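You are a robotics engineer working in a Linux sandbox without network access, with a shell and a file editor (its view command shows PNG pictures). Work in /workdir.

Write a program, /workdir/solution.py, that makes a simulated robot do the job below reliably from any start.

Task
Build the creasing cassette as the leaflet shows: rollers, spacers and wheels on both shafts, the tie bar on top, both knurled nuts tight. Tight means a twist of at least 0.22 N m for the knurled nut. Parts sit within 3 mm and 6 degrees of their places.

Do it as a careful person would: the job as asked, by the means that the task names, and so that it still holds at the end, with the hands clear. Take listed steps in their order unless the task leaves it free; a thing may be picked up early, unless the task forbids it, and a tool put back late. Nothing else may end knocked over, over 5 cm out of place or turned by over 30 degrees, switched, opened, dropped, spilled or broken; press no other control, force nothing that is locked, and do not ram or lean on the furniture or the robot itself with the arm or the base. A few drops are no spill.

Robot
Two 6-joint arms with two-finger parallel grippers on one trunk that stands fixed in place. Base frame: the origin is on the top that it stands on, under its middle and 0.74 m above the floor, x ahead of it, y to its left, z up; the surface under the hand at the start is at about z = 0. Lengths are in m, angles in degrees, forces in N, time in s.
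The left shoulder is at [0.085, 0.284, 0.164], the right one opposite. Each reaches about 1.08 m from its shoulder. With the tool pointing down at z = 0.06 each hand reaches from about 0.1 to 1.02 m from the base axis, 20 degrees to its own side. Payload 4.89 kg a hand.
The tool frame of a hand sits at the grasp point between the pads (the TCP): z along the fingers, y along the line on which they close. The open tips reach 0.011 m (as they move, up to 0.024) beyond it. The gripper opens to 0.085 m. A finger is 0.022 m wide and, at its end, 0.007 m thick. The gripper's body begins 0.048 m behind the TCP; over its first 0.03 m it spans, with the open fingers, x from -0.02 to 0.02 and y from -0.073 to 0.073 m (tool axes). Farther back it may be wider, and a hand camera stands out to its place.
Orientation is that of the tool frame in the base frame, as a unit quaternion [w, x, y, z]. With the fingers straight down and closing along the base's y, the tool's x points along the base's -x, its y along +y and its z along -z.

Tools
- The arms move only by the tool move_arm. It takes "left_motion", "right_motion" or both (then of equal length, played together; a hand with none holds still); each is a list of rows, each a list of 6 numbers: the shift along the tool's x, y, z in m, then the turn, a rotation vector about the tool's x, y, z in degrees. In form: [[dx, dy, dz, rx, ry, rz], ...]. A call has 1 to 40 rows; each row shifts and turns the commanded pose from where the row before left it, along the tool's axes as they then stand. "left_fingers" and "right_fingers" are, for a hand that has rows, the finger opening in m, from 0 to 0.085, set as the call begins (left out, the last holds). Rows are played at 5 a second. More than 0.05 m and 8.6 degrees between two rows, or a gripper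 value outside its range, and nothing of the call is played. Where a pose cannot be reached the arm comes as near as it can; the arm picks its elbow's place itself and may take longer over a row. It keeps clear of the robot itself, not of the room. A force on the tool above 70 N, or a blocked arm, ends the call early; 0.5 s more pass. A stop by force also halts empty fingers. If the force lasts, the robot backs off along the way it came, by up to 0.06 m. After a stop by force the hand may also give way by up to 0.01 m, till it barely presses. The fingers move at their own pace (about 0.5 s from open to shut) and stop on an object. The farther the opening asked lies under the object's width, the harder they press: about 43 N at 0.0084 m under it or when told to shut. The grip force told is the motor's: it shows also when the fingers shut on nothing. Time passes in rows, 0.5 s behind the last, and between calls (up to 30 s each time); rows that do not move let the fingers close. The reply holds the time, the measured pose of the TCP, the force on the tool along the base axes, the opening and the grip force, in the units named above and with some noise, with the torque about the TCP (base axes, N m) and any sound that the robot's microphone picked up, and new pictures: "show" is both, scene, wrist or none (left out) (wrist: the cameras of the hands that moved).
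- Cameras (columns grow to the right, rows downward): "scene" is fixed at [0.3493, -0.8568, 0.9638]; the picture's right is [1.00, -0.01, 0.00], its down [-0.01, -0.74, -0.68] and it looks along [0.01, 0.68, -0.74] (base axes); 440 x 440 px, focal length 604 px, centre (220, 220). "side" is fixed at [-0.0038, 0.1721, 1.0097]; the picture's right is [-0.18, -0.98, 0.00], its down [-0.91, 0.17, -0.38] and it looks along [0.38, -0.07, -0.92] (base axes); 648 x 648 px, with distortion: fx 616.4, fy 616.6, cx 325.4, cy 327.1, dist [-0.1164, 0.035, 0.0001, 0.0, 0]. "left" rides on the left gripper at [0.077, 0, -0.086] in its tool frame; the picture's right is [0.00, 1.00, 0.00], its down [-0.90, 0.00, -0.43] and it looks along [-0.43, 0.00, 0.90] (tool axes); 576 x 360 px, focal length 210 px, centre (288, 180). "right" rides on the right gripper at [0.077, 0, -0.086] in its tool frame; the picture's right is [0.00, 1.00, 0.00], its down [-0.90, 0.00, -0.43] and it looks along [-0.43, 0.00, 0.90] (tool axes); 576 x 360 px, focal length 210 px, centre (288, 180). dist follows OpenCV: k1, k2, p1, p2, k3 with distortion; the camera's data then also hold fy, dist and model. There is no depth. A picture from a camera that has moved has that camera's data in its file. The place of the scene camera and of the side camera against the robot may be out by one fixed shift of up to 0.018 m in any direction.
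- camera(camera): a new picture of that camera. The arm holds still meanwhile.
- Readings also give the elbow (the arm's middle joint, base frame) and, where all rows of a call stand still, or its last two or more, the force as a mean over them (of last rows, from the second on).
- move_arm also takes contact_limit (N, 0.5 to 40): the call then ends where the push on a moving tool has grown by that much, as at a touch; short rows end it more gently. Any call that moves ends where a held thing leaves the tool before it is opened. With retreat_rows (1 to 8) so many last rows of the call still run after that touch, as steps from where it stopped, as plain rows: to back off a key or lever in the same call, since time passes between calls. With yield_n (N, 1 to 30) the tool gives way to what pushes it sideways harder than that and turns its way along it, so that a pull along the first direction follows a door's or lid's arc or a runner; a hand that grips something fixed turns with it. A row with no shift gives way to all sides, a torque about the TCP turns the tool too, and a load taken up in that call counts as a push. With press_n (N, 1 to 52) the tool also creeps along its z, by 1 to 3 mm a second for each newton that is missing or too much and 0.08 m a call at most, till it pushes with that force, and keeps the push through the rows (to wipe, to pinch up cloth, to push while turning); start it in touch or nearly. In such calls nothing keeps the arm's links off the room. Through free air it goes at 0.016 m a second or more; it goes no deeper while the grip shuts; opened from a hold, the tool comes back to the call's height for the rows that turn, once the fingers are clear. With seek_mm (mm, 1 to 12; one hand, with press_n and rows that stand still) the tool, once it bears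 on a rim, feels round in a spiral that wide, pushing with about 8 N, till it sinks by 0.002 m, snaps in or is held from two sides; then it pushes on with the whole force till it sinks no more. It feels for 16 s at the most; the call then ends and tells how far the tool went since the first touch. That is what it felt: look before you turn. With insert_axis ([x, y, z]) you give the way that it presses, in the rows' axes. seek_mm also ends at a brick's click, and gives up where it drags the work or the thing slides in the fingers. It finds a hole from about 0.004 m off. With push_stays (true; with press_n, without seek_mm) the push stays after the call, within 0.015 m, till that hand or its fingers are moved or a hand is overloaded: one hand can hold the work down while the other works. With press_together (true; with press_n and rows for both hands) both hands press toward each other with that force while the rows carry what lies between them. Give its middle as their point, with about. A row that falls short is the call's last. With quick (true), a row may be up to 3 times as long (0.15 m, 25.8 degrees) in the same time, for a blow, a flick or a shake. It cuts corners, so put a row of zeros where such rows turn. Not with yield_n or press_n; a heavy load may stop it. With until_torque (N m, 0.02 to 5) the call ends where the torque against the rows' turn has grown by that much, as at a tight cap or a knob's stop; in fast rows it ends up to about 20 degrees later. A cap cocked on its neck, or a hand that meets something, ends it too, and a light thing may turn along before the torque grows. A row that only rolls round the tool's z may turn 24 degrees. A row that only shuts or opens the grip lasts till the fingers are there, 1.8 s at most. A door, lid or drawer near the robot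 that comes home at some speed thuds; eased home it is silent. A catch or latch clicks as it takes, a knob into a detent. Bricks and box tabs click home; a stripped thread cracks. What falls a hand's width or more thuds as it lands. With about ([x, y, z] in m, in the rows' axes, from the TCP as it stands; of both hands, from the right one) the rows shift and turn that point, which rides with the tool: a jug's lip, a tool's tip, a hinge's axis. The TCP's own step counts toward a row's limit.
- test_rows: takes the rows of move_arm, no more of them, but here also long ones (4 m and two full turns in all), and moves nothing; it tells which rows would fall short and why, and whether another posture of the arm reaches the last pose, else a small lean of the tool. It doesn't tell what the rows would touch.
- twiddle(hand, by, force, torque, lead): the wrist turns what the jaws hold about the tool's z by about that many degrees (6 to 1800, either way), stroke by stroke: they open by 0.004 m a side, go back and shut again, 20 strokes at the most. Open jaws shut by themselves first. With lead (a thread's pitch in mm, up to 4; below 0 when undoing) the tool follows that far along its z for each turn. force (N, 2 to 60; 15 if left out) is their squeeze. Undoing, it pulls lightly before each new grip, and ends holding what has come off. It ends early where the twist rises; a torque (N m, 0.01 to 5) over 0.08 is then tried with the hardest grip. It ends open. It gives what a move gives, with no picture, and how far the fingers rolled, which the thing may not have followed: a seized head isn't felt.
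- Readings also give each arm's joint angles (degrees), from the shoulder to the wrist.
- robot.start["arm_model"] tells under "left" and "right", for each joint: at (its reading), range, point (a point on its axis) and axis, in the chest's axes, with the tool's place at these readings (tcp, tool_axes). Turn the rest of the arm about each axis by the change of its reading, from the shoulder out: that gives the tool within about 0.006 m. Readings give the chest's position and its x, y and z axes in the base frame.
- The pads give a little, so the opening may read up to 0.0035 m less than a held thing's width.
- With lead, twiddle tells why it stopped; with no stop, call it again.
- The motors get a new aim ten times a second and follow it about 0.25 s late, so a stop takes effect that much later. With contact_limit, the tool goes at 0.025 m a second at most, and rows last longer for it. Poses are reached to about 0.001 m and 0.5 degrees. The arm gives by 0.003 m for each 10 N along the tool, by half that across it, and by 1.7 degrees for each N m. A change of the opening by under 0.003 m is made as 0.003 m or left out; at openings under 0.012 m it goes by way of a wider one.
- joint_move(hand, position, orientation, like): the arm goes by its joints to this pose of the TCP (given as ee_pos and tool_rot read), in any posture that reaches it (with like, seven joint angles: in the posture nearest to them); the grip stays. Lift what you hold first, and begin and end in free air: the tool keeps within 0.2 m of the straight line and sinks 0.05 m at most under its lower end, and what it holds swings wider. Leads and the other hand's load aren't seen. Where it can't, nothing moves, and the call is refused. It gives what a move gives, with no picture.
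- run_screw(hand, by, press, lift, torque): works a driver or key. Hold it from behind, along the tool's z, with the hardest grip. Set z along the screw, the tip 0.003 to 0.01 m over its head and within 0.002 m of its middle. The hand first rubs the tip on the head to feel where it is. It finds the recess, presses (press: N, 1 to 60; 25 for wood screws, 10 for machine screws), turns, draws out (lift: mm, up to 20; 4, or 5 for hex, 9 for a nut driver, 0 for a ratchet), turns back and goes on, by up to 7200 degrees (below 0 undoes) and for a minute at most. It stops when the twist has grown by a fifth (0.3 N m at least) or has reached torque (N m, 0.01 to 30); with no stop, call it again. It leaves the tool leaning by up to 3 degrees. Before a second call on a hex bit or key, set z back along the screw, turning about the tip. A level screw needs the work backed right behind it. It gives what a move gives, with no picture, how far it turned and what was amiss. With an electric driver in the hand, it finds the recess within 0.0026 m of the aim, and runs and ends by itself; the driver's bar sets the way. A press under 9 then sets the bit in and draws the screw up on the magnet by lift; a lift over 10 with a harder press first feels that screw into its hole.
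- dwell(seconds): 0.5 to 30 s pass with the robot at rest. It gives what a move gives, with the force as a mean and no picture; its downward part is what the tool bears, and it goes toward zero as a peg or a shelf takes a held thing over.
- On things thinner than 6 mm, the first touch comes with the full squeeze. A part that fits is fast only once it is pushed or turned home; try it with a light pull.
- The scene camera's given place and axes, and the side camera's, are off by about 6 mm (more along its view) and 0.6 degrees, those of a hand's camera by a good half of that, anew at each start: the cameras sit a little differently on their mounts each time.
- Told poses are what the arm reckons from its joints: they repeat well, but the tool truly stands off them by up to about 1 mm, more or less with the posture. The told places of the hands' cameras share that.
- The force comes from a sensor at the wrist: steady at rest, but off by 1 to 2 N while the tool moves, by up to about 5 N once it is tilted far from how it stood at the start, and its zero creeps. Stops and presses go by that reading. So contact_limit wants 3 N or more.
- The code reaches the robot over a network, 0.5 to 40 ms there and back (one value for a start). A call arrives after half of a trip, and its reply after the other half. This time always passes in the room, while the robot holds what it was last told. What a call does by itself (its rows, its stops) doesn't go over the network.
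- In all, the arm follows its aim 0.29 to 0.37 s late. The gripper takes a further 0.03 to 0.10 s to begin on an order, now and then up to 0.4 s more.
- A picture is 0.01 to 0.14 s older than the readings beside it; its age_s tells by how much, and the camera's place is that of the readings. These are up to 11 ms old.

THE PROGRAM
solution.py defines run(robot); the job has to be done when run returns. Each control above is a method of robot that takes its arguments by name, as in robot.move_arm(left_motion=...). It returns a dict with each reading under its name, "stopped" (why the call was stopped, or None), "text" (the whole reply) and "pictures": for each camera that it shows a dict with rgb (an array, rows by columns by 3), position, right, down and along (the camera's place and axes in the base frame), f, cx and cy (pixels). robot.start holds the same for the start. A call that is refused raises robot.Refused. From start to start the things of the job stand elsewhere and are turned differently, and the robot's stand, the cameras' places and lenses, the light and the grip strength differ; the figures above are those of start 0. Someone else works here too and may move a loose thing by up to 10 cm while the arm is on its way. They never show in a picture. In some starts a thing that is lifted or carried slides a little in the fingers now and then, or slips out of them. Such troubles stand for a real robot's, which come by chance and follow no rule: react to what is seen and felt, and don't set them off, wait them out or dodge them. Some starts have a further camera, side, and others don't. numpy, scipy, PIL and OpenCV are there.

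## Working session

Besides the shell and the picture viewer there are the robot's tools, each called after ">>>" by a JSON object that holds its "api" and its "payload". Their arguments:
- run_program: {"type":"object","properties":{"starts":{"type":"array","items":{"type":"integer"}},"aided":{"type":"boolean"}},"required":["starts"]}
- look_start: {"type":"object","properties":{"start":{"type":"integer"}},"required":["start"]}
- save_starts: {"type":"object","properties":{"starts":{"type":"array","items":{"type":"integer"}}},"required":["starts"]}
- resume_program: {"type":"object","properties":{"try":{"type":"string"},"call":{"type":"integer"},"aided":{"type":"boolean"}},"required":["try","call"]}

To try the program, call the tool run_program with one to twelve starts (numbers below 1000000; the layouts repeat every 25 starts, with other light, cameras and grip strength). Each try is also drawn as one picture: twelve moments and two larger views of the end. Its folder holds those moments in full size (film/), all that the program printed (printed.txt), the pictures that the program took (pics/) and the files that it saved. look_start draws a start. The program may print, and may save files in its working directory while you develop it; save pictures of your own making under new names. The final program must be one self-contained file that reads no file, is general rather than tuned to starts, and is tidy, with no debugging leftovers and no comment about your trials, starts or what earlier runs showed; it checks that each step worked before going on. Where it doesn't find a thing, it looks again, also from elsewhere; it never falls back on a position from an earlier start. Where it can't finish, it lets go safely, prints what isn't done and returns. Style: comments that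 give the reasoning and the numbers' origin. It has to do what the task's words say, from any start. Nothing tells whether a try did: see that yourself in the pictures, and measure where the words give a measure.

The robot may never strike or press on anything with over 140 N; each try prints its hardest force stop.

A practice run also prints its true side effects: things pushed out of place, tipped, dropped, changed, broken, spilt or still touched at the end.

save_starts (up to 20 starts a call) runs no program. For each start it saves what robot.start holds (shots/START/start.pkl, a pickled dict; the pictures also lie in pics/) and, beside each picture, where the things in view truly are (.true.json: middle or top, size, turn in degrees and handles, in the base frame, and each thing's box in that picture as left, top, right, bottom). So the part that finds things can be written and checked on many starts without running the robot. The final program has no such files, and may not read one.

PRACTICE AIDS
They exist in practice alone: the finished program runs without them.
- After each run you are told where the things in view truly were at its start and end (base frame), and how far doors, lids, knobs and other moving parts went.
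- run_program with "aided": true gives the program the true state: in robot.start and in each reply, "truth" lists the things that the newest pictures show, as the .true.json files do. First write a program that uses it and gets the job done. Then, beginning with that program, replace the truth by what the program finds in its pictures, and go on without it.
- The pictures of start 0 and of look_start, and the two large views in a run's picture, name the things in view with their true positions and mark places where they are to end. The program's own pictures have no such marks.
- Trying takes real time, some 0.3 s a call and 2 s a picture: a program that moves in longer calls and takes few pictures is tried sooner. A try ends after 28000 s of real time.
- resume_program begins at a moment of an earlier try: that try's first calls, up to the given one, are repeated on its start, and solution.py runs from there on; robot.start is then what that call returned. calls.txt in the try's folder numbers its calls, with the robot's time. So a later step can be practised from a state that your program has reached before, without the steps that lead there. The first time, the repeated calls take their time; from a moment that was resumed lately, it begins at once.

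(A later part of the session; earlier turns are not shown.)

```bash
cd /workdir; cat w/src/e_job.py
```

```text
# ---------------------------------------------------------------- the job

# Where each arm looks from, as (bearing toward the middle, distance of the TCP
# from its foot, tilt). Leaning back, the camera sees the bench next to the foot.
SURVEY = ((15, 0.50, 5), (-15, 0.30, 28), (25, 0.28, 28), (65, 0.32, 25), (50, 0.55, 5))
SEARCH = ((40, 0.45, 15), (-5, 0.52, 10), (80, 0.30, 30), (5, 0.22, 35), (50, 0.20, 35))
SURVEY_Z = 0.24
# Views of one spot from all sides, as (the TCP's offset ahead and aside, tilt).
AROUND = ((-0.02, 0, 0), (0.06, -0.15, 10), (0.13, -0.09, 35), (0.18, 0, 35),
          (0.13, 0.09, 35), (0.06, 0.15, 10))
TILTS = (-25, -15, 0, 15, 25, 35, 45, 55)
LOOK_UP = 0.06    # the last look at a part is from this far above the grip
SQUEEZE = 0.010   # asking this much under a part's width gives the full grip
SPARE = 0.016     # the jaws open this much wider than a part
ROOMY = 0.008     # a clearance that covers the errors of the map and of the arm
TOUCH = 8.0       # well above the force sensor's error in motion
ATTEMPTS = 10


def nearest_tilt(tilt):
    """The tilt next to this one at which the hand and its camera clear the bench."""
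    return float(np.clip(tilt, -15, 55))


@dataclass
class Grasp:
    """One way to pick up a part. Next to an arm's foot only a leaning hand gets there,
    and in a tight spot a part may have to be taken off its middle or askew."""
    arm: Arm
    part: Part
    turn: float   # the tool's yaw against the part's
    tilt: float
    along: float  # from the part's middle: along the tie bar, else along the pads
    spare: float  # how much wider than the part the jaws open

    @property
    def skew(self):
        """How far the closing jaws will turn the part about the vertical."""
        return wrapped(2 * self.turn) / 2 if self.part.kind.box else 0.0

    @property
    def lean(self):
        """How far the part leans along with the hand's tilt, and toward a jaw."""
        x, y, z = self.part.place.axes[:, 2] @ turn_z(self.part.place.yaw + self.turn)
        return np.degrees([np.arctan2(x, z), np.arcsin(min(abs(y), 1))])

    @property
    def level_at(self):
        """The tilt of the hand at which the held part is level, either face up."""
        return (self.tilt - self.lean[0] + 70) % 180 - 70

    @property
    def plain(self):
        """Whether the part can go on the shafts as it is held."""
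        return not (self.tilt or self.along or self.skew or self.part.astray)

    @property
    def opening(self):
        kind, skew = self.part.kind, np.radians(abs(self.skew))
        return (kind.width / np.cos(skew) + 0.022 * np.tan(skew)
                + kind.height * np.sin(np.radians(self.lean[1])) + self.spare)

    @property
    def point(self):
        place = self.part.place
        axes = place.axes if self.part.kind.box else turn_z(place.yaw + self.turn)
        return self.part.centre + self.along * axes[:, 0]

    @property
    def tool(self):
        """The pads, 0.012 back from their ends, straddle the point, with their
        lowest corners just clear of the part's underside."""
        kind, tilt = self.part.kind, np.radians(abs(self.tilt))
        height = kind.foot - kind.height / 2 + 0.012 * np.cos(tilt) + 0.011 * np.sin(tilt)
        pads = tool_at(self.point + height * UP, self.part.place.yaw + self.turn, self.tilt)
        return Place(pads.carry([0, 0, 0.012 - tip_reach(kind.width)]), pads.axes)

    @property
    def lookout(self):
        """Drawn back and up to where the camera sees the part ahead of the fingers."""
        tool = self.tool
        back = tool.carry([0, 0, -LOOK_UP])
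        return Place(np.array([*back[:2], tool.origin[2] + LOOK_UP]), tool.axes)

    def clearance(self, room):
        points, tool = hand_points(self.opening), self.tool
        return room(np.vstack([place.carry(points)
                               for place in (tool, raised(tool, 0.035), self.lookout)]))

    def hold(self):
        """The jaws centre the part on their line and turn it square to the tool."""
        tool, kind = self.arm.tool, self.part.kind
        centre = self.point + turn_z(self.skew) @ (self.part.centre - self.point)
        axes = tool_at(UP, 0, self.level_at).axes.T
        origin = (centre - tool.origin) @ tool.axes * (1, 0, 1) - kind.height / 2 * axes[:, 2]
        return Hold(kind, Place(origin, axes), self.level_at)


@dataclass
class Hold:
    """A part in the fingers."""
    kind: Kind
    seat: Place      # its place in the tool's frame
    level_at: float  # the tilt of the hand at which it is level

    def place(self, tool):
        return Place(tool.carry(self.seat.origin), tool.axes @ self.seat.axes)

    def tool_for(self, point, yaw):
        """Where the tool has to be for the part's underside to be at this point."""
        axes = tool_at(point, yaw, nearest_tilt(self.level_at)).axes
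        return Place(np.array(point) - axes @ self.seat.origin, axes)


class Job:
    def __init__(self, robot):
        self.robot = robot
        self.arms = [Arm(robot, "right"), Arm(robot, "left")]
        self.arm = self.arms[0]  # the one at work
        self.bench = Bench()
        self.hold = None
        self.failed = []      # grasps that went wrong
        self.lost_at = None   # where a part last went missing

    def call_in(self, arm):
        """Let this arm work: the other one makes room."""
        for other in self.arms:
            if other is not arm:
                other.park()
        self.arm = arm

    def over_plate(self, offset, z, turn=0.0):
        """A point over the plate, and the yaw for working there: the jaws close across
        the plate, so that no finger comes between the two stacks, and the camera is
        on the arm's own side."""
        plate = self.arm.plate
        return plate.carry([offset, 0, z]), plate.yaw - 90 + 90 * self.arm.inward + turn

    # ------------------------------------------------------------ looking round

    @staticmethod
    def sweep(arm, table):
        return [tool_at((*arm.foot + turn_z(arm.inward * bearing)[:2, 0] * distance, SURVEY_Z),
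                        arm.inward * bearing, tilt) for bearing, distance, tilt in table]

    def around(self, arm, spot):
        x, y = spot[:2] - arm.foot
        frame, room = lying_at(spot, np.degrees(np.arctan2(y, x)), CRUISE_Z), self.bench.room()
        places = [tool_at(frame.carry([ahead, aside, 0]), frame.yaw, tilt)
                  for ahead, aside, tilt in AROUND]
        return [place for place in places if room(place.carry(hand_points(0.085))) > 0.01]

    def views_from(self, arm, places):
        self.call_in(arm)
        views = []
        for place in places:
            if arm.can_visit(place):
                arm.travel(place, fingers=0.085)
                views.append(arm.view())
        return views

    def survey(self):
        """Look over the bench and the plate with both hands, calibrate, and map."""
        views = {arm: [] for arm in self.arms}
        for table in (SURVEY, SEARCH):
            for arm in self.arms:
                views[arm] += self.views_from(arm, self.sweep(arm, table))
                arm.mount = calibrate(views[arm])
            rough = find_plate(sum(views.values(), []))
            if rough:
                break
        else:
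            raise Unfinished("the base plate is nowhere in sight")
        for arm in reversed(self.arms):
            self.call_in(arm)
            arm.plate = rough
            # Opposite yaws over one spot tell a shift of the camera from one of the plate.
            turns = ((-170, 0.19, 0), (-90, 0.19, 0), (0, 0.24, 10), (0, 0.19, 0))
            close = self.views_from(arm, [tool_at(*self.over_plate(0, z, arm.inward * turn), tilt)
                                          for turn, z, tilt in turns])
            views[arm] += close
            arm.mount = calibrate(views[arm])
            fits = [view.locate(PLATE, rough, 0.02) for view in close]
            fits = [(*place.origin[:2], place.yaw) for place, share in fits if share > 0.45]
            if not fits:
                raise Setback(f"the {arm.hand} camera can't make out the plate")
            x, y, yaw = np.median(fits, axis=0)
            arm.plate = lying_at((x, y), yaw)
        self.bench.built = [Part(PLATE, self.arm.plate)]
        for view in sum(views.values(), []):
            self.bench.update(view)

    def search(self, kind, success):
        """Look for parts of this kind until success() holds, and give its value: first
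        round the spot where one went missing, then over the whole bench."""
        if result := success():
            return result
        rounds = [(arm, self.sweep(arm, table)) for table in (SURVEY, SEARCH) for arm in self.arms]
        if self.lost_at is not None:
            arms = sorted(self.arms, key=lambda arm: arm is not self.arm)
            rounds = [(arm, self.around(arm, self.lost_at)) for arm in arms] + rounds
            self.lost_at = None
        views = []
        for arm, places in rounds:
            fresh = self.views_from(arm, places)
            views += fresh
            if self.bench.has_all(kind) or not self.bench.add_stray(kind, views):
                for view in fresh:
                    self.bench.update(view)
            if result := success():
                break
        return result

    def miss(self, part, words):
        """Strike a part off the map. Gives the setback, after which it is searched for."""
        self.bench.forget(part)
        self.lost_at = part.centre
        return Setback(f"the {part.kind.name} {words}")

    # ------------------------------------------------------------ taking a part

    def grasps(self, part, room):
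        """The ways to take this part that leave room for the hand, each with its cost."""
        turns, alongs = range(-180, 180, 15), (0, 0.008, -0.008) if part.astray else [0]
        if part.kind.box:
            turns, alongs = np.add.outer((0, 180), (0, 20, -20, 40, -40)).flat, (0, 0.03, -0.03)
        for arm, turn, tilt, along, spare in product(self.arms, turns, TILTS, alongs,
                                                     (SPARE, SPARE / 2)):
            grasp = Grasp(arm, part, turn, tilt, along, spare)
            # The jaws square a part up, and one set down aslant falls flat, within limits.
            aslant = abs(grasp.level_at - nearest_tilt(grasp.level_at))
            sideways = grasp.lean[1] * (not part.kind.box)
            if aslant > 36 or sideways > 12 or not arm.suits(grasp.tool):
                continue
            clearance = grasp.clearance(room)
            if clearance < 0.003:
                continue
            _, distance, _, twist, _ = arm.stance(grasp.tool)
            failures = sum(other.arm is arm and other.tilt == tilt
                           and np.linalg.norm(other.point - grasp.point) < 0.02
                           and abs(wrapped(other.tool.yaw - grasp.tool.yaw)) < 40
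                           for other in self.failed)
            # In rough order of weight: a doubtful part, a part that is in the way (a gain),
            # a way that has failed, having to set the part down again, tight room, a long
            # reach, a turned wrist.
            yield (10 * (not part.sure) - 8 * part.astray + 4 * failures + 2 * (not grasp.plain)
                   + abs(tilt) / 30 + (aslant + sideways + abs(grasp.skew)) / 20 + 1.5 * bool(along)
                   + 200 * (max(0.018 - clearance, 0) + SPARE - spare) + 3 * abs(distance - 0.4)
                   + abs(twist) / 200), grasp

    def plan(self, parts):
        """The most comfortable grasp of any of these parts that an arm can make."""
        options = [option for part in parts
                   for option in self.grasps(part, self.bench.room(without=part))]
        tried = Counter()
        for _, grasp in sorted(options, key=lambda option: option[0]):
            arm = grasp.arm
            other_foot = next(other.foot for other in self.arms if other is not arm)
            tried[arm, grasp.part, grasp.tilt] += 1
            if (tried[arm, grasp.part, grasp.tilt] > 15  # no use to ask about every yaw
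                    or np.linalg.norm(grasp.point[:2] - other_foot) < WRIST_RANGE[0]):
                continue
            self.call_in(arm)
            if arm.can_visit(grasp.lookout, raised(grasp.tool, 0.035), grasp.tool,
                             *arm.route(grasp.tool, tool_at(*self.over_plate(0, CRUISE_Z)))):
                return grasp
        return None

    def fetch(self, kind):
        """Get a part of this kind into the fingers, held so that it can go on the shafts."""
        for _ in range(4):
            grasp = self.search(kind, lambda: self.plan(
                [part for part in self.bench.parts if part.kind is kind and part.evidence > 0.15]))
            if not grasp:
                raise Unfinished(f"no {kind.name} can be found within reach")
            self.take(grasp)
            if grasp.plain:
                return
            self.set_down()
        raise Setback(f"the {kind.name} can't be taken upright")

    def take(self, grasp):
        """Look at the part once more, and close the fingers on it."""
        arm, part, kind = grasp.arm, grasp.part, grasp.part.kind
        self.failed.append(grasp)  # until it has worked
        arm.travel(grasp.lookout, fingers=grasp.opening)
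        # Somebody may have moved the part meanwhile. One that lies aslant may not
        # show its face from here: it is enough that its spot isn't bare.
        seen = self.bench.update(arm.view())
        if part not in (self.bench.parts if part.astray else seen):
            self.failed.pop()
            raise self.miss(part, "isn't where it was")
        if grasp.clearance(self.bench.room(without=part)) < 0.002:
            raise Setback(f"there is no room for the fingers beside the {kind.name}")
        arm.move(raised(grasp.tool, 0.035))
        try:
            arm.move(grasp.tool, contact_limit=TOUCH)
        except Setback:
            raise self.miss(part, "or something else was in the fingers' way") from None
        arm.set_fingers(kind.width - SQUEEZE)
        if not self.grips(kind, 0.008 if part.astray else 0.002):
            arm.set_fingers(grasp.opening)
            raise self.miss(part, "wasn't caught by the jaws")
        self.failed.pop()
        self.bench.lift_off(part)
        self.hold = grasp.hold()

    def grips(self, kind, over=0.002):
        """The pads give by up to 0.0035, so a held part reads that much narrower."""
        return -0.005 < self.arm.gap - kind.width < over

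    def inspect(self):
        """Measure in a picture how the part sits in the fingers."""
        hold, view, tool = self.hold, self.arm.view(), self.arm.tool
        if not self.grips(hold.kind):
            raise Setback(f"the {hold.kind.name} isn't held as it should be")
        expected = hold.place(tool)
        place, share = view.locate(hold.kind, expected, 0.003)
        if share < 0.65 or np.linalg.norm(place.origin - expected.origin) > 0.002:
            # It has slid between the pads, or turned about their line. Its depth then
            # has to come from its size in the picture, which is less exact.
            line = np.arange(-0.015, 0.0151, 0.0005)
            shifts = np.stack(np.meshgrid(line, [0.0], line), -1).reshape(-1, 3)
            place, share = view.fit(hold.kind, view.best_shift(hold.kind, expected, shifts),
                                    (0, 1, 2, 4))
            if share < FOUND or place.axes[2, 2] < np.cos(np.radians(4)):
                raise Setback(f"the {hold.kind.name} has tipped in the fingers")
        hold.seat.origin = (place.origin - tool.origin) @ tool.axes * (1, 0, 1)

    def set_down(self):
        """Put the held part on a free spot where the hand can take it upright."""
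        hold, arm, room = self.hold, self.arm, self.bench.room()
        hand = hand_points(hold.kind.width + SPARE)
        body = np.vstack([circle(0, 0.6 * hold.kind.width, 0)[0], [[0, 0, 0]],
                          outline(hold.kind)[0] * (1.15, 1.15, 0)])
        options = []
        for bearing, distance in product(range(-10, 75, 3), np.arange(0.29, 0.52, 0.015)):
            spot = lying_at(arm.foot + turn_z(arm.inward * bearing)[:2, 0] * distance,
                            arm.inward * bearing)
            tool = hold.tool_for(spot.origin, spot.yaw)
            clearance = room(np.vstack([spot.carry(body), tool.carry(hand)]))
            away = np.linalg.norm(spot.origin[:2] - arm.tool.origin[:2])
            if clearance > 0.004 and arm.suits(tool):
                options.append((away - 20 * min(clearance, 0.03), spot, tool))
        for _, spot, tool in sorted(options, key=lambda option: option[0])[:30]:
            if arm.can_visit(raised(tool, 0.045), tool):
                break
        else:
            raise Unfinished(f"there is no free spot for the {hold.kind.name}")
        arm.travel(raised(tool, 0.045))
        arm.play(rows_through([arm.tool, raised(tool, -0.001)]) + STILL, contact_limit=TOUCH)
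        self.let_go()
        self.bench.parts.append(Part(hold.kind, spot))
        arm.rise()

    def let_go(self):
        self.arm.set_fingers(self.hold.kind.width + SPARE)
        self.hold = None

    # ------------------------------------------------------------ building

    def make_way(self):
        """Find the whole kit, and move out the parts that the stacks would hem in: between
        the cassette and the leaflet there is hardly room for the hand."""
        for kind in KIT:
            self.search(kind, lambda: self.bench.has_all(kind))
        for part in [part for part in self.bench.parts if part.sure]:
            room = self.bench.at_last(part.kind).room(without=part)
            if (all(grasp.clearance(room) < ROOMY for _, grasp in self.grasps(part, room))
                    and (grasp := self.plan([part]))):
                self.take(grasp)
                self.set_down()

    def add(self, kind, side, z):
        """Put a part in its place: on this side of the plate, at this height."""
        self.search(kind, lambda: self.bench.has_all(kind))
        goal, offset = self.bench.in_place(kind, side, z), OFFSETS[side]
        fallen = [part for part in self.bench.parts
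                  if part.kind is kind and np.linalg.norm(part.centre - goal.centre) < 0.004]
        if fallen:  # it slipped out right over its shaft
            self.bench.forget(fallen[0])
        else:
            self.fetch(kind)
            self.arm.travel(self.hold.tool_for(*self.over_plate(offset, TIP_Z + 0.035)))
            self.inspect()
            self.arm.move(self.hold.tool_for(*self.over_plate(offset, TIP_Z + 0.005)))
            {BAR: self.lay_on, NUT: self.screw_on}.get(kind, self.thread_on)(offset)
            if not self.sits(kind, offset, z):
                raise self.miss(goal, "can't be seen in its place")
        self.bench.built.append(goal)

    def feel_on(self, width_mm):
        """Press down lightly and feel round for the hole. Gives the part's height."""
        self.arm.play(STILL * 3, press_n=TOUCH, seek_mm=width_mm)
        if not self.grips(self.hold.kind):
            raise Setback(f"the {self.hold.kind.name} has left the fingers")
        return self.hold.place(self.arm.tool).origin[2]

    def thread_on(self, offset):
        """Thread a roller, spacer or wheel on the shaft under it."""
        # The bore clears the stud by 0.004 all round, but the shaft by only a few tenths.
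        self.arm.move(self.hold.tool_for(*self.over_plate(offset, SHOULDER_Z + 0.003)),
                      contact_limit=TOUCH)
        if self.feel_on(4) > SHOULDER_Z - 0.012:
            raise Setback(f"the {self.hold.kind.name} didn't go on the shaft")
        # The hand can go no deeper than its palm on the stud: the part slides the rest.
        self.let_go()

    def lay_on(self, _):
        """Lay the tie bar over both studs."""
        if abs(self.feel_on(4) - SHOULDER_Z) > 0.004:
            raise Setback("the tie bar didn't go down over the studs")
        self.let_go()

    def screw_on(self, offset):
        """Start a nut on its stud and run it down until it bears on the tie bar."""
        arm, z = self.arm, self.feel_on(3)
        if z > TIP_Z - 0.003:
            raise Setback("the nut didn't go on the stud")
        hold, self.hold = self.hold, None
        for _ in range(6):
            # One turn more than the thread seems to have left, with the hand following.
            arm.twiddle(by=min(360 * ((z - NUT_Z) / PITCH + 1), 1800), lead=1000 * PITCH,
                        torque=SEATED)
            z = max(z - PITCH * arm.reply["fingers rolled"] / 360, NUT_Z)
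            if arm.gap < NUT.width:
                self.lost_at = arm.tool.origin
                raise Setback("the nut has come off the stud")
            if arm.reply["stopped"] and z < NUT_Z + 0.004:
                return
            # The hand follows the thread only roughly: set it back at the nut's height.
            arm.move(raised(arm.tool, z + NUT.foot + tip_reach(NUT.width) - arm.tool.origin[2]))
        arm.twiddle(by=-1800, lead=-1000 * PITCH)
        self.hold = hold
        raise Setback("the nut doesn't run down")

    def sits(self, kind, offset, z):
        """Draw the open hand up, and see that the part is at this height and no higher.
        In doubt, look again from the front."""
        arm, look_z = self.arm, max(0.19, z + 0.075)
        arm.move(raised(arm.tool, look_z - arm.tool.origin[2]), fingers=0.085)
        if self.shows_seated(kind, offset, z):
            return True
        arm.travel(tool_at(*self.over_plate(offset, look_z, -90 * arm.inward)))
        return self.shows_seated(kind, offset, z)

    def shows_seated(self, kind, offset, z):
        view = self.arm.view()
        self.bench.update(view)
        shares = []
        for height in (z, *np.arange(z + 0.012, SHOULDER_Z, 0.004)):
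            expected = self.arm.plate.moved(np.array([offset, 0, height, 0, 0, 0]))
            place, share = view.locate(kind, expected, 0.001)
            shares.append(share * (np.linalg.norm(place.origin - expected.origin) < 0.003
                                   and (kind is BAR or view.has_colours(kind, place))))
        # The shaft hides some of the outline, so less of it fits than on the bench.
        return shares[0] > max(0.45, max(shares) - 0.1)

    def twist_home(self, offset):
        """Twist a nut with the full grip. Gives whether the wrist has felt it tight,
        which is believed after three strokes that met the twist asked for."""
        arm, tight = self.arm, 0
        height = NUT_Z + NUT.foot + tip_reach(NUT.width)
        grip = tool_at(*self.over_plate(offset, height, 20))
        arm.travel(raised(grip, 0.025), fingers=NUT.width + SPARE)
        for _ in range(12):
            arm.move(grip, contact_limit=TOUCH)
            arm.set_fingers(0)
            if not self.grips(NUT):
                break
            # The pads hold best against a corner of the knurl, and 40 degrees pass one.
            # After a stop the hand springs back a little, so the last stroke has none.
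            stop = {"until_torque": TIGHT} if tight < 3 else {}
            stopped = arm.play([[0, 0, 0, 0, 0, 8.0]] * 5, **stop)
            tight += "torque grew" in (stopped or "")
            arm.set_fingers(NUT.width + SPARE)
            if not stop:
                break
        arm.set_fingers(NUT.width + SPARE)
        arm.rise()
        return tight == 3

    def tighten(self):
        """Tighten both nuts, once both bear on the tie bar."""
        loose = [side for side in ("left", "right") if not self.twist_home(OFFSETS[side])]
        if loose:
            raise Setback(f"the {' and the '.join(loose)} nut didn't feel tight")

    # ------------------------------------------------------------ the whole

    def recover(self):
        """Get back to empty hands, high up, after a setback."""
        if self.hold and self.arm.gap > self.hold.kind.width - SQUEEZE + 0.002:
            self.set_down()
        elif self.hold:
            self.lost_at, self.hold = self.arm.tool.origin, None
        self.arm.rise()

    def attempt(self, step, *arguments):
        for n in range(ATTEMPTS):
            try:
                if n:
                    self.recover()
                return step(*arguments)
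            except (Setback, self.robot.Refused) as setback:
                print(f"Trying again: {setback}")
        raise Unfinished("a step failed again and again")

    def steps(self):
        """The leaflet's steps, as (words, method, arguments)."""
        return [("survey of the bench", self.survey, ()), ("parts at hand", self.make_way, ()),
                *((f"{kind.name} ({side})", self.add, (kind, side, z)) for kind, side, z in ORDER),
                ("both nuts tight", self.tighten, ())]

    def clear_hands(self):
        """Put down what is still held, and draw both hands back."""
        self.recover()
        for arm in self.arms:
            arm.park()


def run(robot):
    job = Job(robot)
    steps = job.steps()
    try:
        while steps:
            words, step, arguments = steps[0]
            job.attempt(step, *arguments)
            print(f"Done: {words}")
            steps.pop(0)
    except Unfinished as reason:
        print(f"Stopped, as {reason}. Not done: " + ", ".join(words for words, *_ in steps))
    try:
        job.attempt(job.clear_hands)
    except Unfinished as reason:
        print(f"The hands aren't clear, as {reason}.")
```

```bash
cd /workdir; grep -n '^##' runs/029_start69/trace.txt | cut -c1-220; cat runs/029_start69/printed.txt | tail -30; ls runs/029_start69
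```

```text
65:## Done: survey of the bench
77:## Trying again: stopped in row 5 (left hand): the held thing left the tool; the commanded pose is now the measured one
88:## Done: parts at hand
108:## Done: rubber pull roller (left)
126:## Done: rubber pull roller (right)
147:## Done: long spacer (left)
165:## Done: long spacer (right)
184:## Done: ribbed creasing wheel (left)
204:## Done: grooved creasing wheel (right)
223:## Done: short spacer (left)
253:## Done: short spacer (right)
272:## Done: grooved creasing wheel (left)
304:## Done: ribbed creasing wheel (right)
325:## Done: rubber pull roller (left)
344:## Done: rubber pull roller (right)
374:## Done: tie bar (middle)
397:## Done: knurled nut (left)
408:## Trying again: the knurled nut has tipped in the fingers
410:## Trying again: stopped in row 11 (left hand): the held thing left the tool; the commanded pose is now the measured one
415:## Trying again: the knurled nut isn't where it was
438:## Trying again: the knurled nut wasn't caught by the jaws
453:## Trying again: the knurled nut wasn't caught by the jaws
467:## Trying again: the knurled nut wasn't caught by the jaws
485:## Trying again: the knurled nut wasn't caught by the jaws
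506:## Trying again: the knurled nut isn't where it was
615:## Trying again: the knurled nut isn't where it was
667:## Done: knurled nut (right)
706:## Done: both nuts tight
calls 664 pics 124 real 1742
calls.txt
film
film.png
log.pkl
map.pkl
pics
printed.txt
solution.py
strays.pkl
trace.txt
```

```bash
cd /workdir; sed -n 396,520p runs/029_start69/trace.txt | cut -c1-200
```

```text
337 PIC 67 right add/sits/shows_seated/view
## Done: knurled nut (left)
338 call_in/park/travel/move [21] t 895.2 [0.419, -0.48, 0.4203] F [0.4, 0.5, 0.4] T -0.02 gap 0.0851 0.0  
   >> plan left knurled nut [0.4798 0.1641 0.0075] lean 0 turn -90 tilt 0 level_at 0 along 0 spare 0.016 clear 0.0220
340 fetch/take/travel/move [30, 0.0445] t 902.5 [0.4799, 0.1639, 0.0887] F [-0.4, 0.3, 0.2] T 0.01 gap 0.0451 0.1  
341 PIC 68 left add/fetch/take/view
342 add/fetch/take/move [2] t 904.6 [0.4825, 0.1658, 0.0631] F [0.0, 0.5, 0.2] T 0.03 gap 0.0451 0.0  
343 add/fetch/take/move [2, 8.0] t 906.9 [0.4827, 0.166, 0.0274] F [-0.2, 0.7, 0.9] T 0.02 gap 0.0451 0.0  
344 add/fetch/take/set_fingers [3, 0.0185] t 908.4 [0.4823, 0.1661, 0.0274] F [0.2, 0.3, 0.8] T 0.02 gap 0.028 22.9  
   >> take seat [-0.0002 -0.      0.0274]
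345 add/travel/move [19] t 913.1 [0.374, 0.0626, 0.2118] F [0.2, 0.4, -0.3] T 0.01 gap 0.028 22.7  
346 PIC 69 left add/inspect/view
## Trying again: the knurled nut has tipped in the fingers
348 recover/set_down/travel/move [13] t 916.3 [0.2461, 0.0712, 0.1487] F [-0.2, 0.7, 0.0] T 0.02 gap 0.0185 0.1 stopped in row 11 (left hand): the held thing left the tool ['heard: thud']
## Trying again: stopped in row 11 (left hand): the held thing left the tool; the commanded pose is now the measured one
349 recover/rise/move [3] t 917.6 [0.2459, 0.0713, 0.2202] F [0.2, 0.2, -0.2] T -0.01 gap 0.0185 0.1  
   >> plan left knurled nut [0.6063 0.5548 0.0075] lean 0 turn -135 tilt 35 level_at 35 along 0 spare 0.016 clear 0.0112
351 fetch/take/travel/move [21, 0.0445] t 923.4 [0.5763, 0.5264, 0.0892] F [0.2, 0.6, 0.7] T 0.06 gap 0.0444 0.1  
352 PIC 70 left add/fetch/take/view
## Trying again: the knurled nut isn't where it was
353 recover/rise/move [4] t 925.4 [0.5762, 0.5254, 0.2202] F [0.4, 1.5, 0.5] T 0.01 gap 0.0444 0.0  
   >> add_stray 1 knurled nut 0 views 0s False
354 call_in/park/travel/move [22] t 931.3 [0.4205, 0.4802, 0.4193] F [0.0, 0.9, 0.0] T 0.0 gap 0.0444 0.0  
   >> add_stray 2 knurled nut 0 views 0s False
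356 search/views_from/travel/move [14, 0.085] t 935.2 [0.5432, -0.2905, 0.2395] F [0.4, 0.0, 0.9] T 0.0 gap 0.0851 0.1  
357 PIC 71 right add/search/views_from/view
359 search/views_from/travel/move [13, 0.085] t 938.6 [0.3506, -0.4981, 0.2399] F [1.2, 1.5, 2.0] T 0.13 gap 0.0851 0.1  
360 PIC 72 right add/search/views_from/view
362 search/views_from/travel/move [10, 0.085] t 941.4 [0.3139, -0.3022, 0.2411] F [1.2, 1.5, 2.7] T 0.09 gap 0.0851 0.0  
363 PIC 73 right add/search/views_from/view
365 search/views_from/travel/move [10, 0.085] t 944.2 [0.1948, -0.1304, 0.2393] F [1.3, 0.9, 2.5] T -0.02 gap 0.0851 0.1  
366 PIC 74 right add/search/views_from/view
368 search/views_from/travel/move [10, 0.085] t 947.0 [0.4141, 0.001, 0.2396] F [0.1, 0.5, 1.0] T 0.0 gap 0.0851 0.0  
369 PIC 75 right add/search/views_from/view
   >> add_stray 3 knurled nut 5 views 3s knurled nut [ 0.5266 -0.0203  0.0221] lean 63
   >> plan right knurled nut [ 0.5266 -0.0203  0.0221] lean 63 turn -180 tilt 25 level_at 88 along 0 spare 0.016 clear 0.0040
371 fetch/take/travel/move [24, 0.0446] t 956.8 [0.4962, -0.0201, 0.1056] F [-0.7, -1.1, -1.0] T 0.05 gap 0.0451 0.1  
372 PIC 76 right add/fetch/take/view
373 add/fetch/take/move [2] t 958.8 [0.522, -0.0201, 0.0795] F [-0.6, -1.2, -0.8] T 0.04 gap 0.0451 0.0  
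374 add/fetch/take/move [2, 8.0] t 961.0 [0.5219, -0.0204, 0.0461] F [-1.1, -1.3, 0.1] T 0.02 gap 0.0455 0.0  
375 add/fetch/take/set_fingers [3, 0.0185] t 962.5 [0.5218, -0.0205, 0.0452] F [-0.9, -1.0, -1.0] T 0.03 gap 0.0185 0.1  
376 add/fetch/take/set_fingers [3, 0.0446] t 964.1 [0.5218, -0.0205, 0.0452] F [-0.2, -1.2, -1.1] T 0.04 gap 0.0444 0.0  
## Trying again: the knurled nut wasn't caught by the jaws
377 recover/rise/move [5] t 965.8 [0.5208, -0.0207, 0.22] F [-0.7, -0.8, -1.5] T 0.01 gap 0.0444 0.1  
379 search/views_from/travel/move [22, 0.085] t 971.8 [0.5129, -0.0336, 0.2202] F [0.3, 0.1, 0.9] T 0.01 gap 0.0851 0.0  
380 search/views_from/travel/move [2, 0.085] t 972.9 [0.5107, -0.0333, 0.22] F [0.4, 0.6, 0.6] T -0.01 gap 0.0851 0.0  
381 PIC 77 right add/search/views_from/view
383 search/views_from/travel/move [10, 0.085] t 975.7 [0.4732, 0.1325, 0.2203] F [0.7, 0.5, 1.4] T 0.02 gap 0.0851 0.0  
384 PIC 78 right add/search/views_from/view
   >> add_stray 4 knurled nut 2 views 4s knurled nut [ 0.5297 -0.0166  0.0181] lean 73
   >> plan right knurled nut [ 0.5297 -0.0166  0.0181] lean 73 turn 0 tilt -25 level_at 82 along -0.008 spare 0.016 clear 0.0072
386 fetch/take/travel/move [18, 0.0445] t 984.9 [0.4915, -0.0163, 0.1011] F [-0.8, -1.0, -0.9] T 0.03 gap 0.0451 0.0  
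387 PIC 79 right add/fetch/take/view
388 add/fetch/take/move [2] t 986.8 [0.517, -0.0167, 0.0757] F [-0.9, -1.1, -0.9] T 0.03 gap 0.0451 0.0  
389 add/fetch/take/move [2, 8.0] t 989.1 [0.5167, -0.0168, 0.0415] F [-0.5, -1.2, -1.0] T 0.02 gap 0.0451 0.0  
390 add/fetch/take/set_fingers [3, 0.0185] t 990.6 [0.5167, -0.0168, 0.0415] F [-0.2, -1.3, -0.9] T 0.04 gap 0.0185 0.1  
391 add/fetch/take/set_fingers [3, 0.0445] t 992.1 [0.5167, -0.0167, 0.0414] F [-0.4, -1.4, -0.8] T 0.04 gap 0.0444 0.0  
## Trying again: the knurled nut wasn't caught by the jaws
392 recover/rise/move [5] t 993.9 [0.5172, -0.0157, 0.2199] F [-0.5, -1.0, -1.4] T 0.02 gap 0.0444 0.2  
394 search/views_from/travel/move [10, 0.085] t 997.5 [0.5149, -0.0296, 0.2201] F [0.1, 0.5, 0.8] T -0.02 gap 0.0851 0.1  
395 PIC 80 right add/search/views_from/view
397 search/views_from/travel/move [10, 0.085] t 1000.4 [0.4767, 0.1359, 0.2195] F [0.6, 0.3, 2.2] T 0.02 gap 0.0851 0.0  
398 PIC 81 right add/search/views_from/view
   >> add_stray 5 knurled nut 2 views 4s knurled nut [0.3965 0.0314 0.0883] lean 87
   >> plan right knurled nut [0.3965 0.0314 0.0883] lean 87 turn 0 tilt 0 level_at 87 along -0.008 spare 0.016 clear 0.0072
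400 fetch/take/travel/move [17, 0.0445] t 1009.6 [0.403, 0.0263, 0.1691] F [0.1, 0.2, 1.0] T 0.01 gap 0.0451 0.1  
401 PIC 82 right add/fetch/take/view
402 add/fetch/take/move [2] t 1011.8 [0.4029, 0.0266, 0.1434] F [0.1, 0.1, 1.1] T 0.0 gap 0.0451 0.0  
403 add/fetch/take/move [2, 8.0] t 1014.1 [0.4025, 0.0259, 0.109] F [0.1, 0.5, 0.7] T 0.0 gap 0.0451 0.1  
404 add/fetch/take/set_fingers [3, 0.0185] t 1015.6 [0.4024, 0.026, 0.109] F [0.1, 0.6, 0.8] T 0.0 gap 0.0192 0.0  
405 add/fetch/take/set_fingers [3, 0.0445] t 1017.1 [0.4024, 0.026, 0.1089] F [0.4, 0.5, 0.9] T -0.01 gap 0.0451 0.2  
## Trying again: the knurled nut wasn't caught by the jaws
406 recover/rise/move [4] t 1018.6 [0.403, 0.0253, 0.2202] F [0.0, 0.1, 0.4] T -0.01 gap 0.0451 0.0  
408 search/views_from/travel/move [16, 0.085] t 1023.2 [0.3844, 0.0151, 0.2196] F [0.4, 0.7, 0.6] T -0.01 gap 0.0851 0.0  
409 PIC 83 right add/search/views_from/view
411 search/views_from/travel/move [10, 0.085] t 1026.1 [0.5523, -0.01, 0.2201] F [0.6, 0.6, 1.2] T 0.01 gap 0.0851 0.0  
412 PIC 84 right add/search/views_from/view
414 search/views_from/travel/move [16, 0.085] t 1030.1 [0.3126, 0.1698, 0.2202] F [0.8, 1.0, 1.3] T 0.02 gap 0.0851 0.2  
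415 PIC 85 right add/search/views_from/view
   >> add_stray 6 knurled nut 3 views 5s knurled nut [0.2557 0.0383 0.009 ] lean 20
416 call_in/park/travel/move [23] t 1040.7 [0.4175, -0.4816, 0.4186] F [0.5, 0.2, 0.8] T 0.0 gap 0.0851 0.0  
417 call_in/park/travel/move [2] t 1041.8 [0.4201, -0.4795, 0.4198] F [0.3, 0.3, 0.4] T -0.01 gap 0.0851 0.0  
   >> plan left knurled nut [0.2557 0.0383 0.009 ] lean 20 turn 0 tilt 0 level_at -20 along 0 spare 0.016 clear 0.0300
419 fetch/take/travel/move [18, 0.0451] t 1046.4 [0.2547, 0.0385, 0.0898] F [-0.7, 0.5, 0.6] T 0.0 gap 0.0444 0.1  
420 PIC 86 left add/fetch/take/view
421 add/fetch/take/move [2] t 1048.3 [0.256, 0.0387, 0.0645] F [-0.4, -0.3, 1.0] T 0.01 gap 0.0444 0.0  
422 add/fetch/take/move [2, 8.0] t 1050.6 [0.2559, 0.0387, 0.0296] F [-0.1, -0.3, 0.7] T 0.01 gap 0.0444 0.1  
423 add/fetch/take/set_fingers [3, 0.0185] t 1052.1 [0.2559, 0.0387, 0.0295] F [-0.4, 0.1, 0.8] T 0.01 gap 0.0185 0.0  
424 add/fetch/take/set_fingers [3, 0.0451] t 1053.6 [0.2559, 0.0387, 0.0295] F [-0.2, -0.1, 0.3] T 0.01 gap 0.0451 0.0  
## Trying again: the knurled nut wasn't caught by the jaws
425 recover/rise/move [6] t 1055.5 [0.2563, 0.038, 0.2198] F [-0.6, 0.2, -0.1] T -0.01 gap 0.0451 0.1  
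427 search/views_from/travel/move [16, 0.085] t 1060.1 [0.2475, 0.056, 0.2196] F [-0.2, 0.1, 0.2] T 0.0 gap 0.0851 0.1  
428 PIC 87 left add/search/views_from/view
430 search/views_from/travel/move [10, 0.085] t 1063.0 [0.1488, -0.0841, 0.22] F [0.2, 0.1, 0.8] T 0.02 gap 0.0851 0.0  
431 PIC 88 left add/search/views_from/view
433 search/views_from/travel/move [10, 0.085] t 1065.8 [0.2348, -0.1179, 0.2195] F [-0.1, 0.3, 1.5] T 0.09 gap 0.0851 0.0  
434 PIC 89 left add/search/views_from/view
436 search/views_from/travel/move [10, 0.085] t 1068.6 [0.3384, -0.122, 0.2197] F [0.2, -0.1, 1.7] T 0.09 gap 0.0851 0.0  
437 PIC 90 left add/search/views_from/view
439 search/views_from/travel/move [10, 0.085] t 1071.4 [0.3946, -0.0363, 0.2204] F [-0.2, 0.2, 1.4] T 0.07 gap 0.0851 0.0  
440 PIC 91 left add/search/views_from/view
442 search/views_from/travel/move [10, 0.085] t 1074.2 [0.4166, 0.0533, 0.2204] F [-0.2, 0.2, 0.7] T 0.01 gap 0.0851 0.1  
443 PIC 92 left add/search/views_from/view
   >> add_stray 7 knurled nut 6 views 14s knurled nut [0.2556 0.039  0.0141] lean 85
444 call_in/park/travel/move [16] t 1092.2 [0.4184, 0.4801, 0.4195] F [-0.3, -0.2, -0.1] T -0.02 gap 0.0851 0.0  
445 call_in/park/travel/move [2] t 1093.3 [0.4203, 0.4808, 0.4201] F [-0.5, 0.3, 0.3] T -0.02 gap 0.0851 0.0  
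   >> plan right knurled nut [0.2556 0.039  0.0141] lean 85 turn 0 tilt -25 level_at 60 along 0 spare 0.016 clear 0.0188
447 fetch/take/travel/move [24, 0.0445] t 1099.3 [0.2618, 0.01, 0.0991] F [-0.2, 0.5, 0.1] T -0.01 gap 0.0451 0.0  
448 fetch/take/travel/move [2, 0.0445] t 1100.5 [0.2627, 0.0105, 0.097] F [-0.4, 0.4, -0.1] T -0.04 gap 0.0451 0.1  
449 PIC 93 right add/fetch/take/view
## Trying again: the knurled nut isn't where it was
450 recover/rise/move [4] t 1102.5 [0.2626, 0.0096, 0.2204] F [-0.2, 0.8, -0.7] T -0.04 gap 0.0451 0.0  
452 search/views_from/travel/move [10, 0.085] t 1106.0 [0.2477, 0.0203, 0.2196] F [0.3, 0.4, 0.4] T -0.01 gap 0.0851 0.1  
453 PIC 94 right add/search/views_from/view
455 search/views_from/travel/move [10, 0.085] t 1108.8 [0.4171, 0.0353, 0.2202] F [0.4, 0.8, 1.4] T 0.0 gap 0.0851 0.2  
456 PIC 95 right add/search/views_from/view
458 search/views_from/travel/move [10, 0.085] t 1111.5 [0.3895, 0.1241, 0.2195] F [1.4, 1.0, 3.1] T -0.05 gap 0.0851 0.0  
459 PIC 96 right add/search/views_from/view
461 search/views_from/travel/move [10, 0.085] t 1114.4 [0.3261, 0.2045, 0.2202] F [1.1, 0.9, 3.0] T -0.03 gap 0.0851 0.0  
462 PIC 97 right add/search/views_from/view
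463 TEST right_motion  row 8 (row 8: the arm would meet the other arm; short by 0.016 m and 0.0 degrees; no clear posture re
464 TEST right_motion  row 5, 6, 7, 8 (row 5: the arm would meet the other arm; short by 0.006 m and 1.0 degrees; another po
   >> add_stray 8 knurled nut 4 views 7s knurled nut [-0.0223  0.0367  0.0279] lean 89
465 call_in/park/travel/move [24] t 1127.0 [0.4177, -0.4801, 0.4209] F [0.7, 0.6, 0.6] T -0.02 gap 0.0851 0.0  
466 call_in/park/travel/move [2] t 1128.1 [0.4197, -0.4803, 0.4199] F [0.5, 0.5, 0.9] T 0.0 gap 0.0851 0.2  
```

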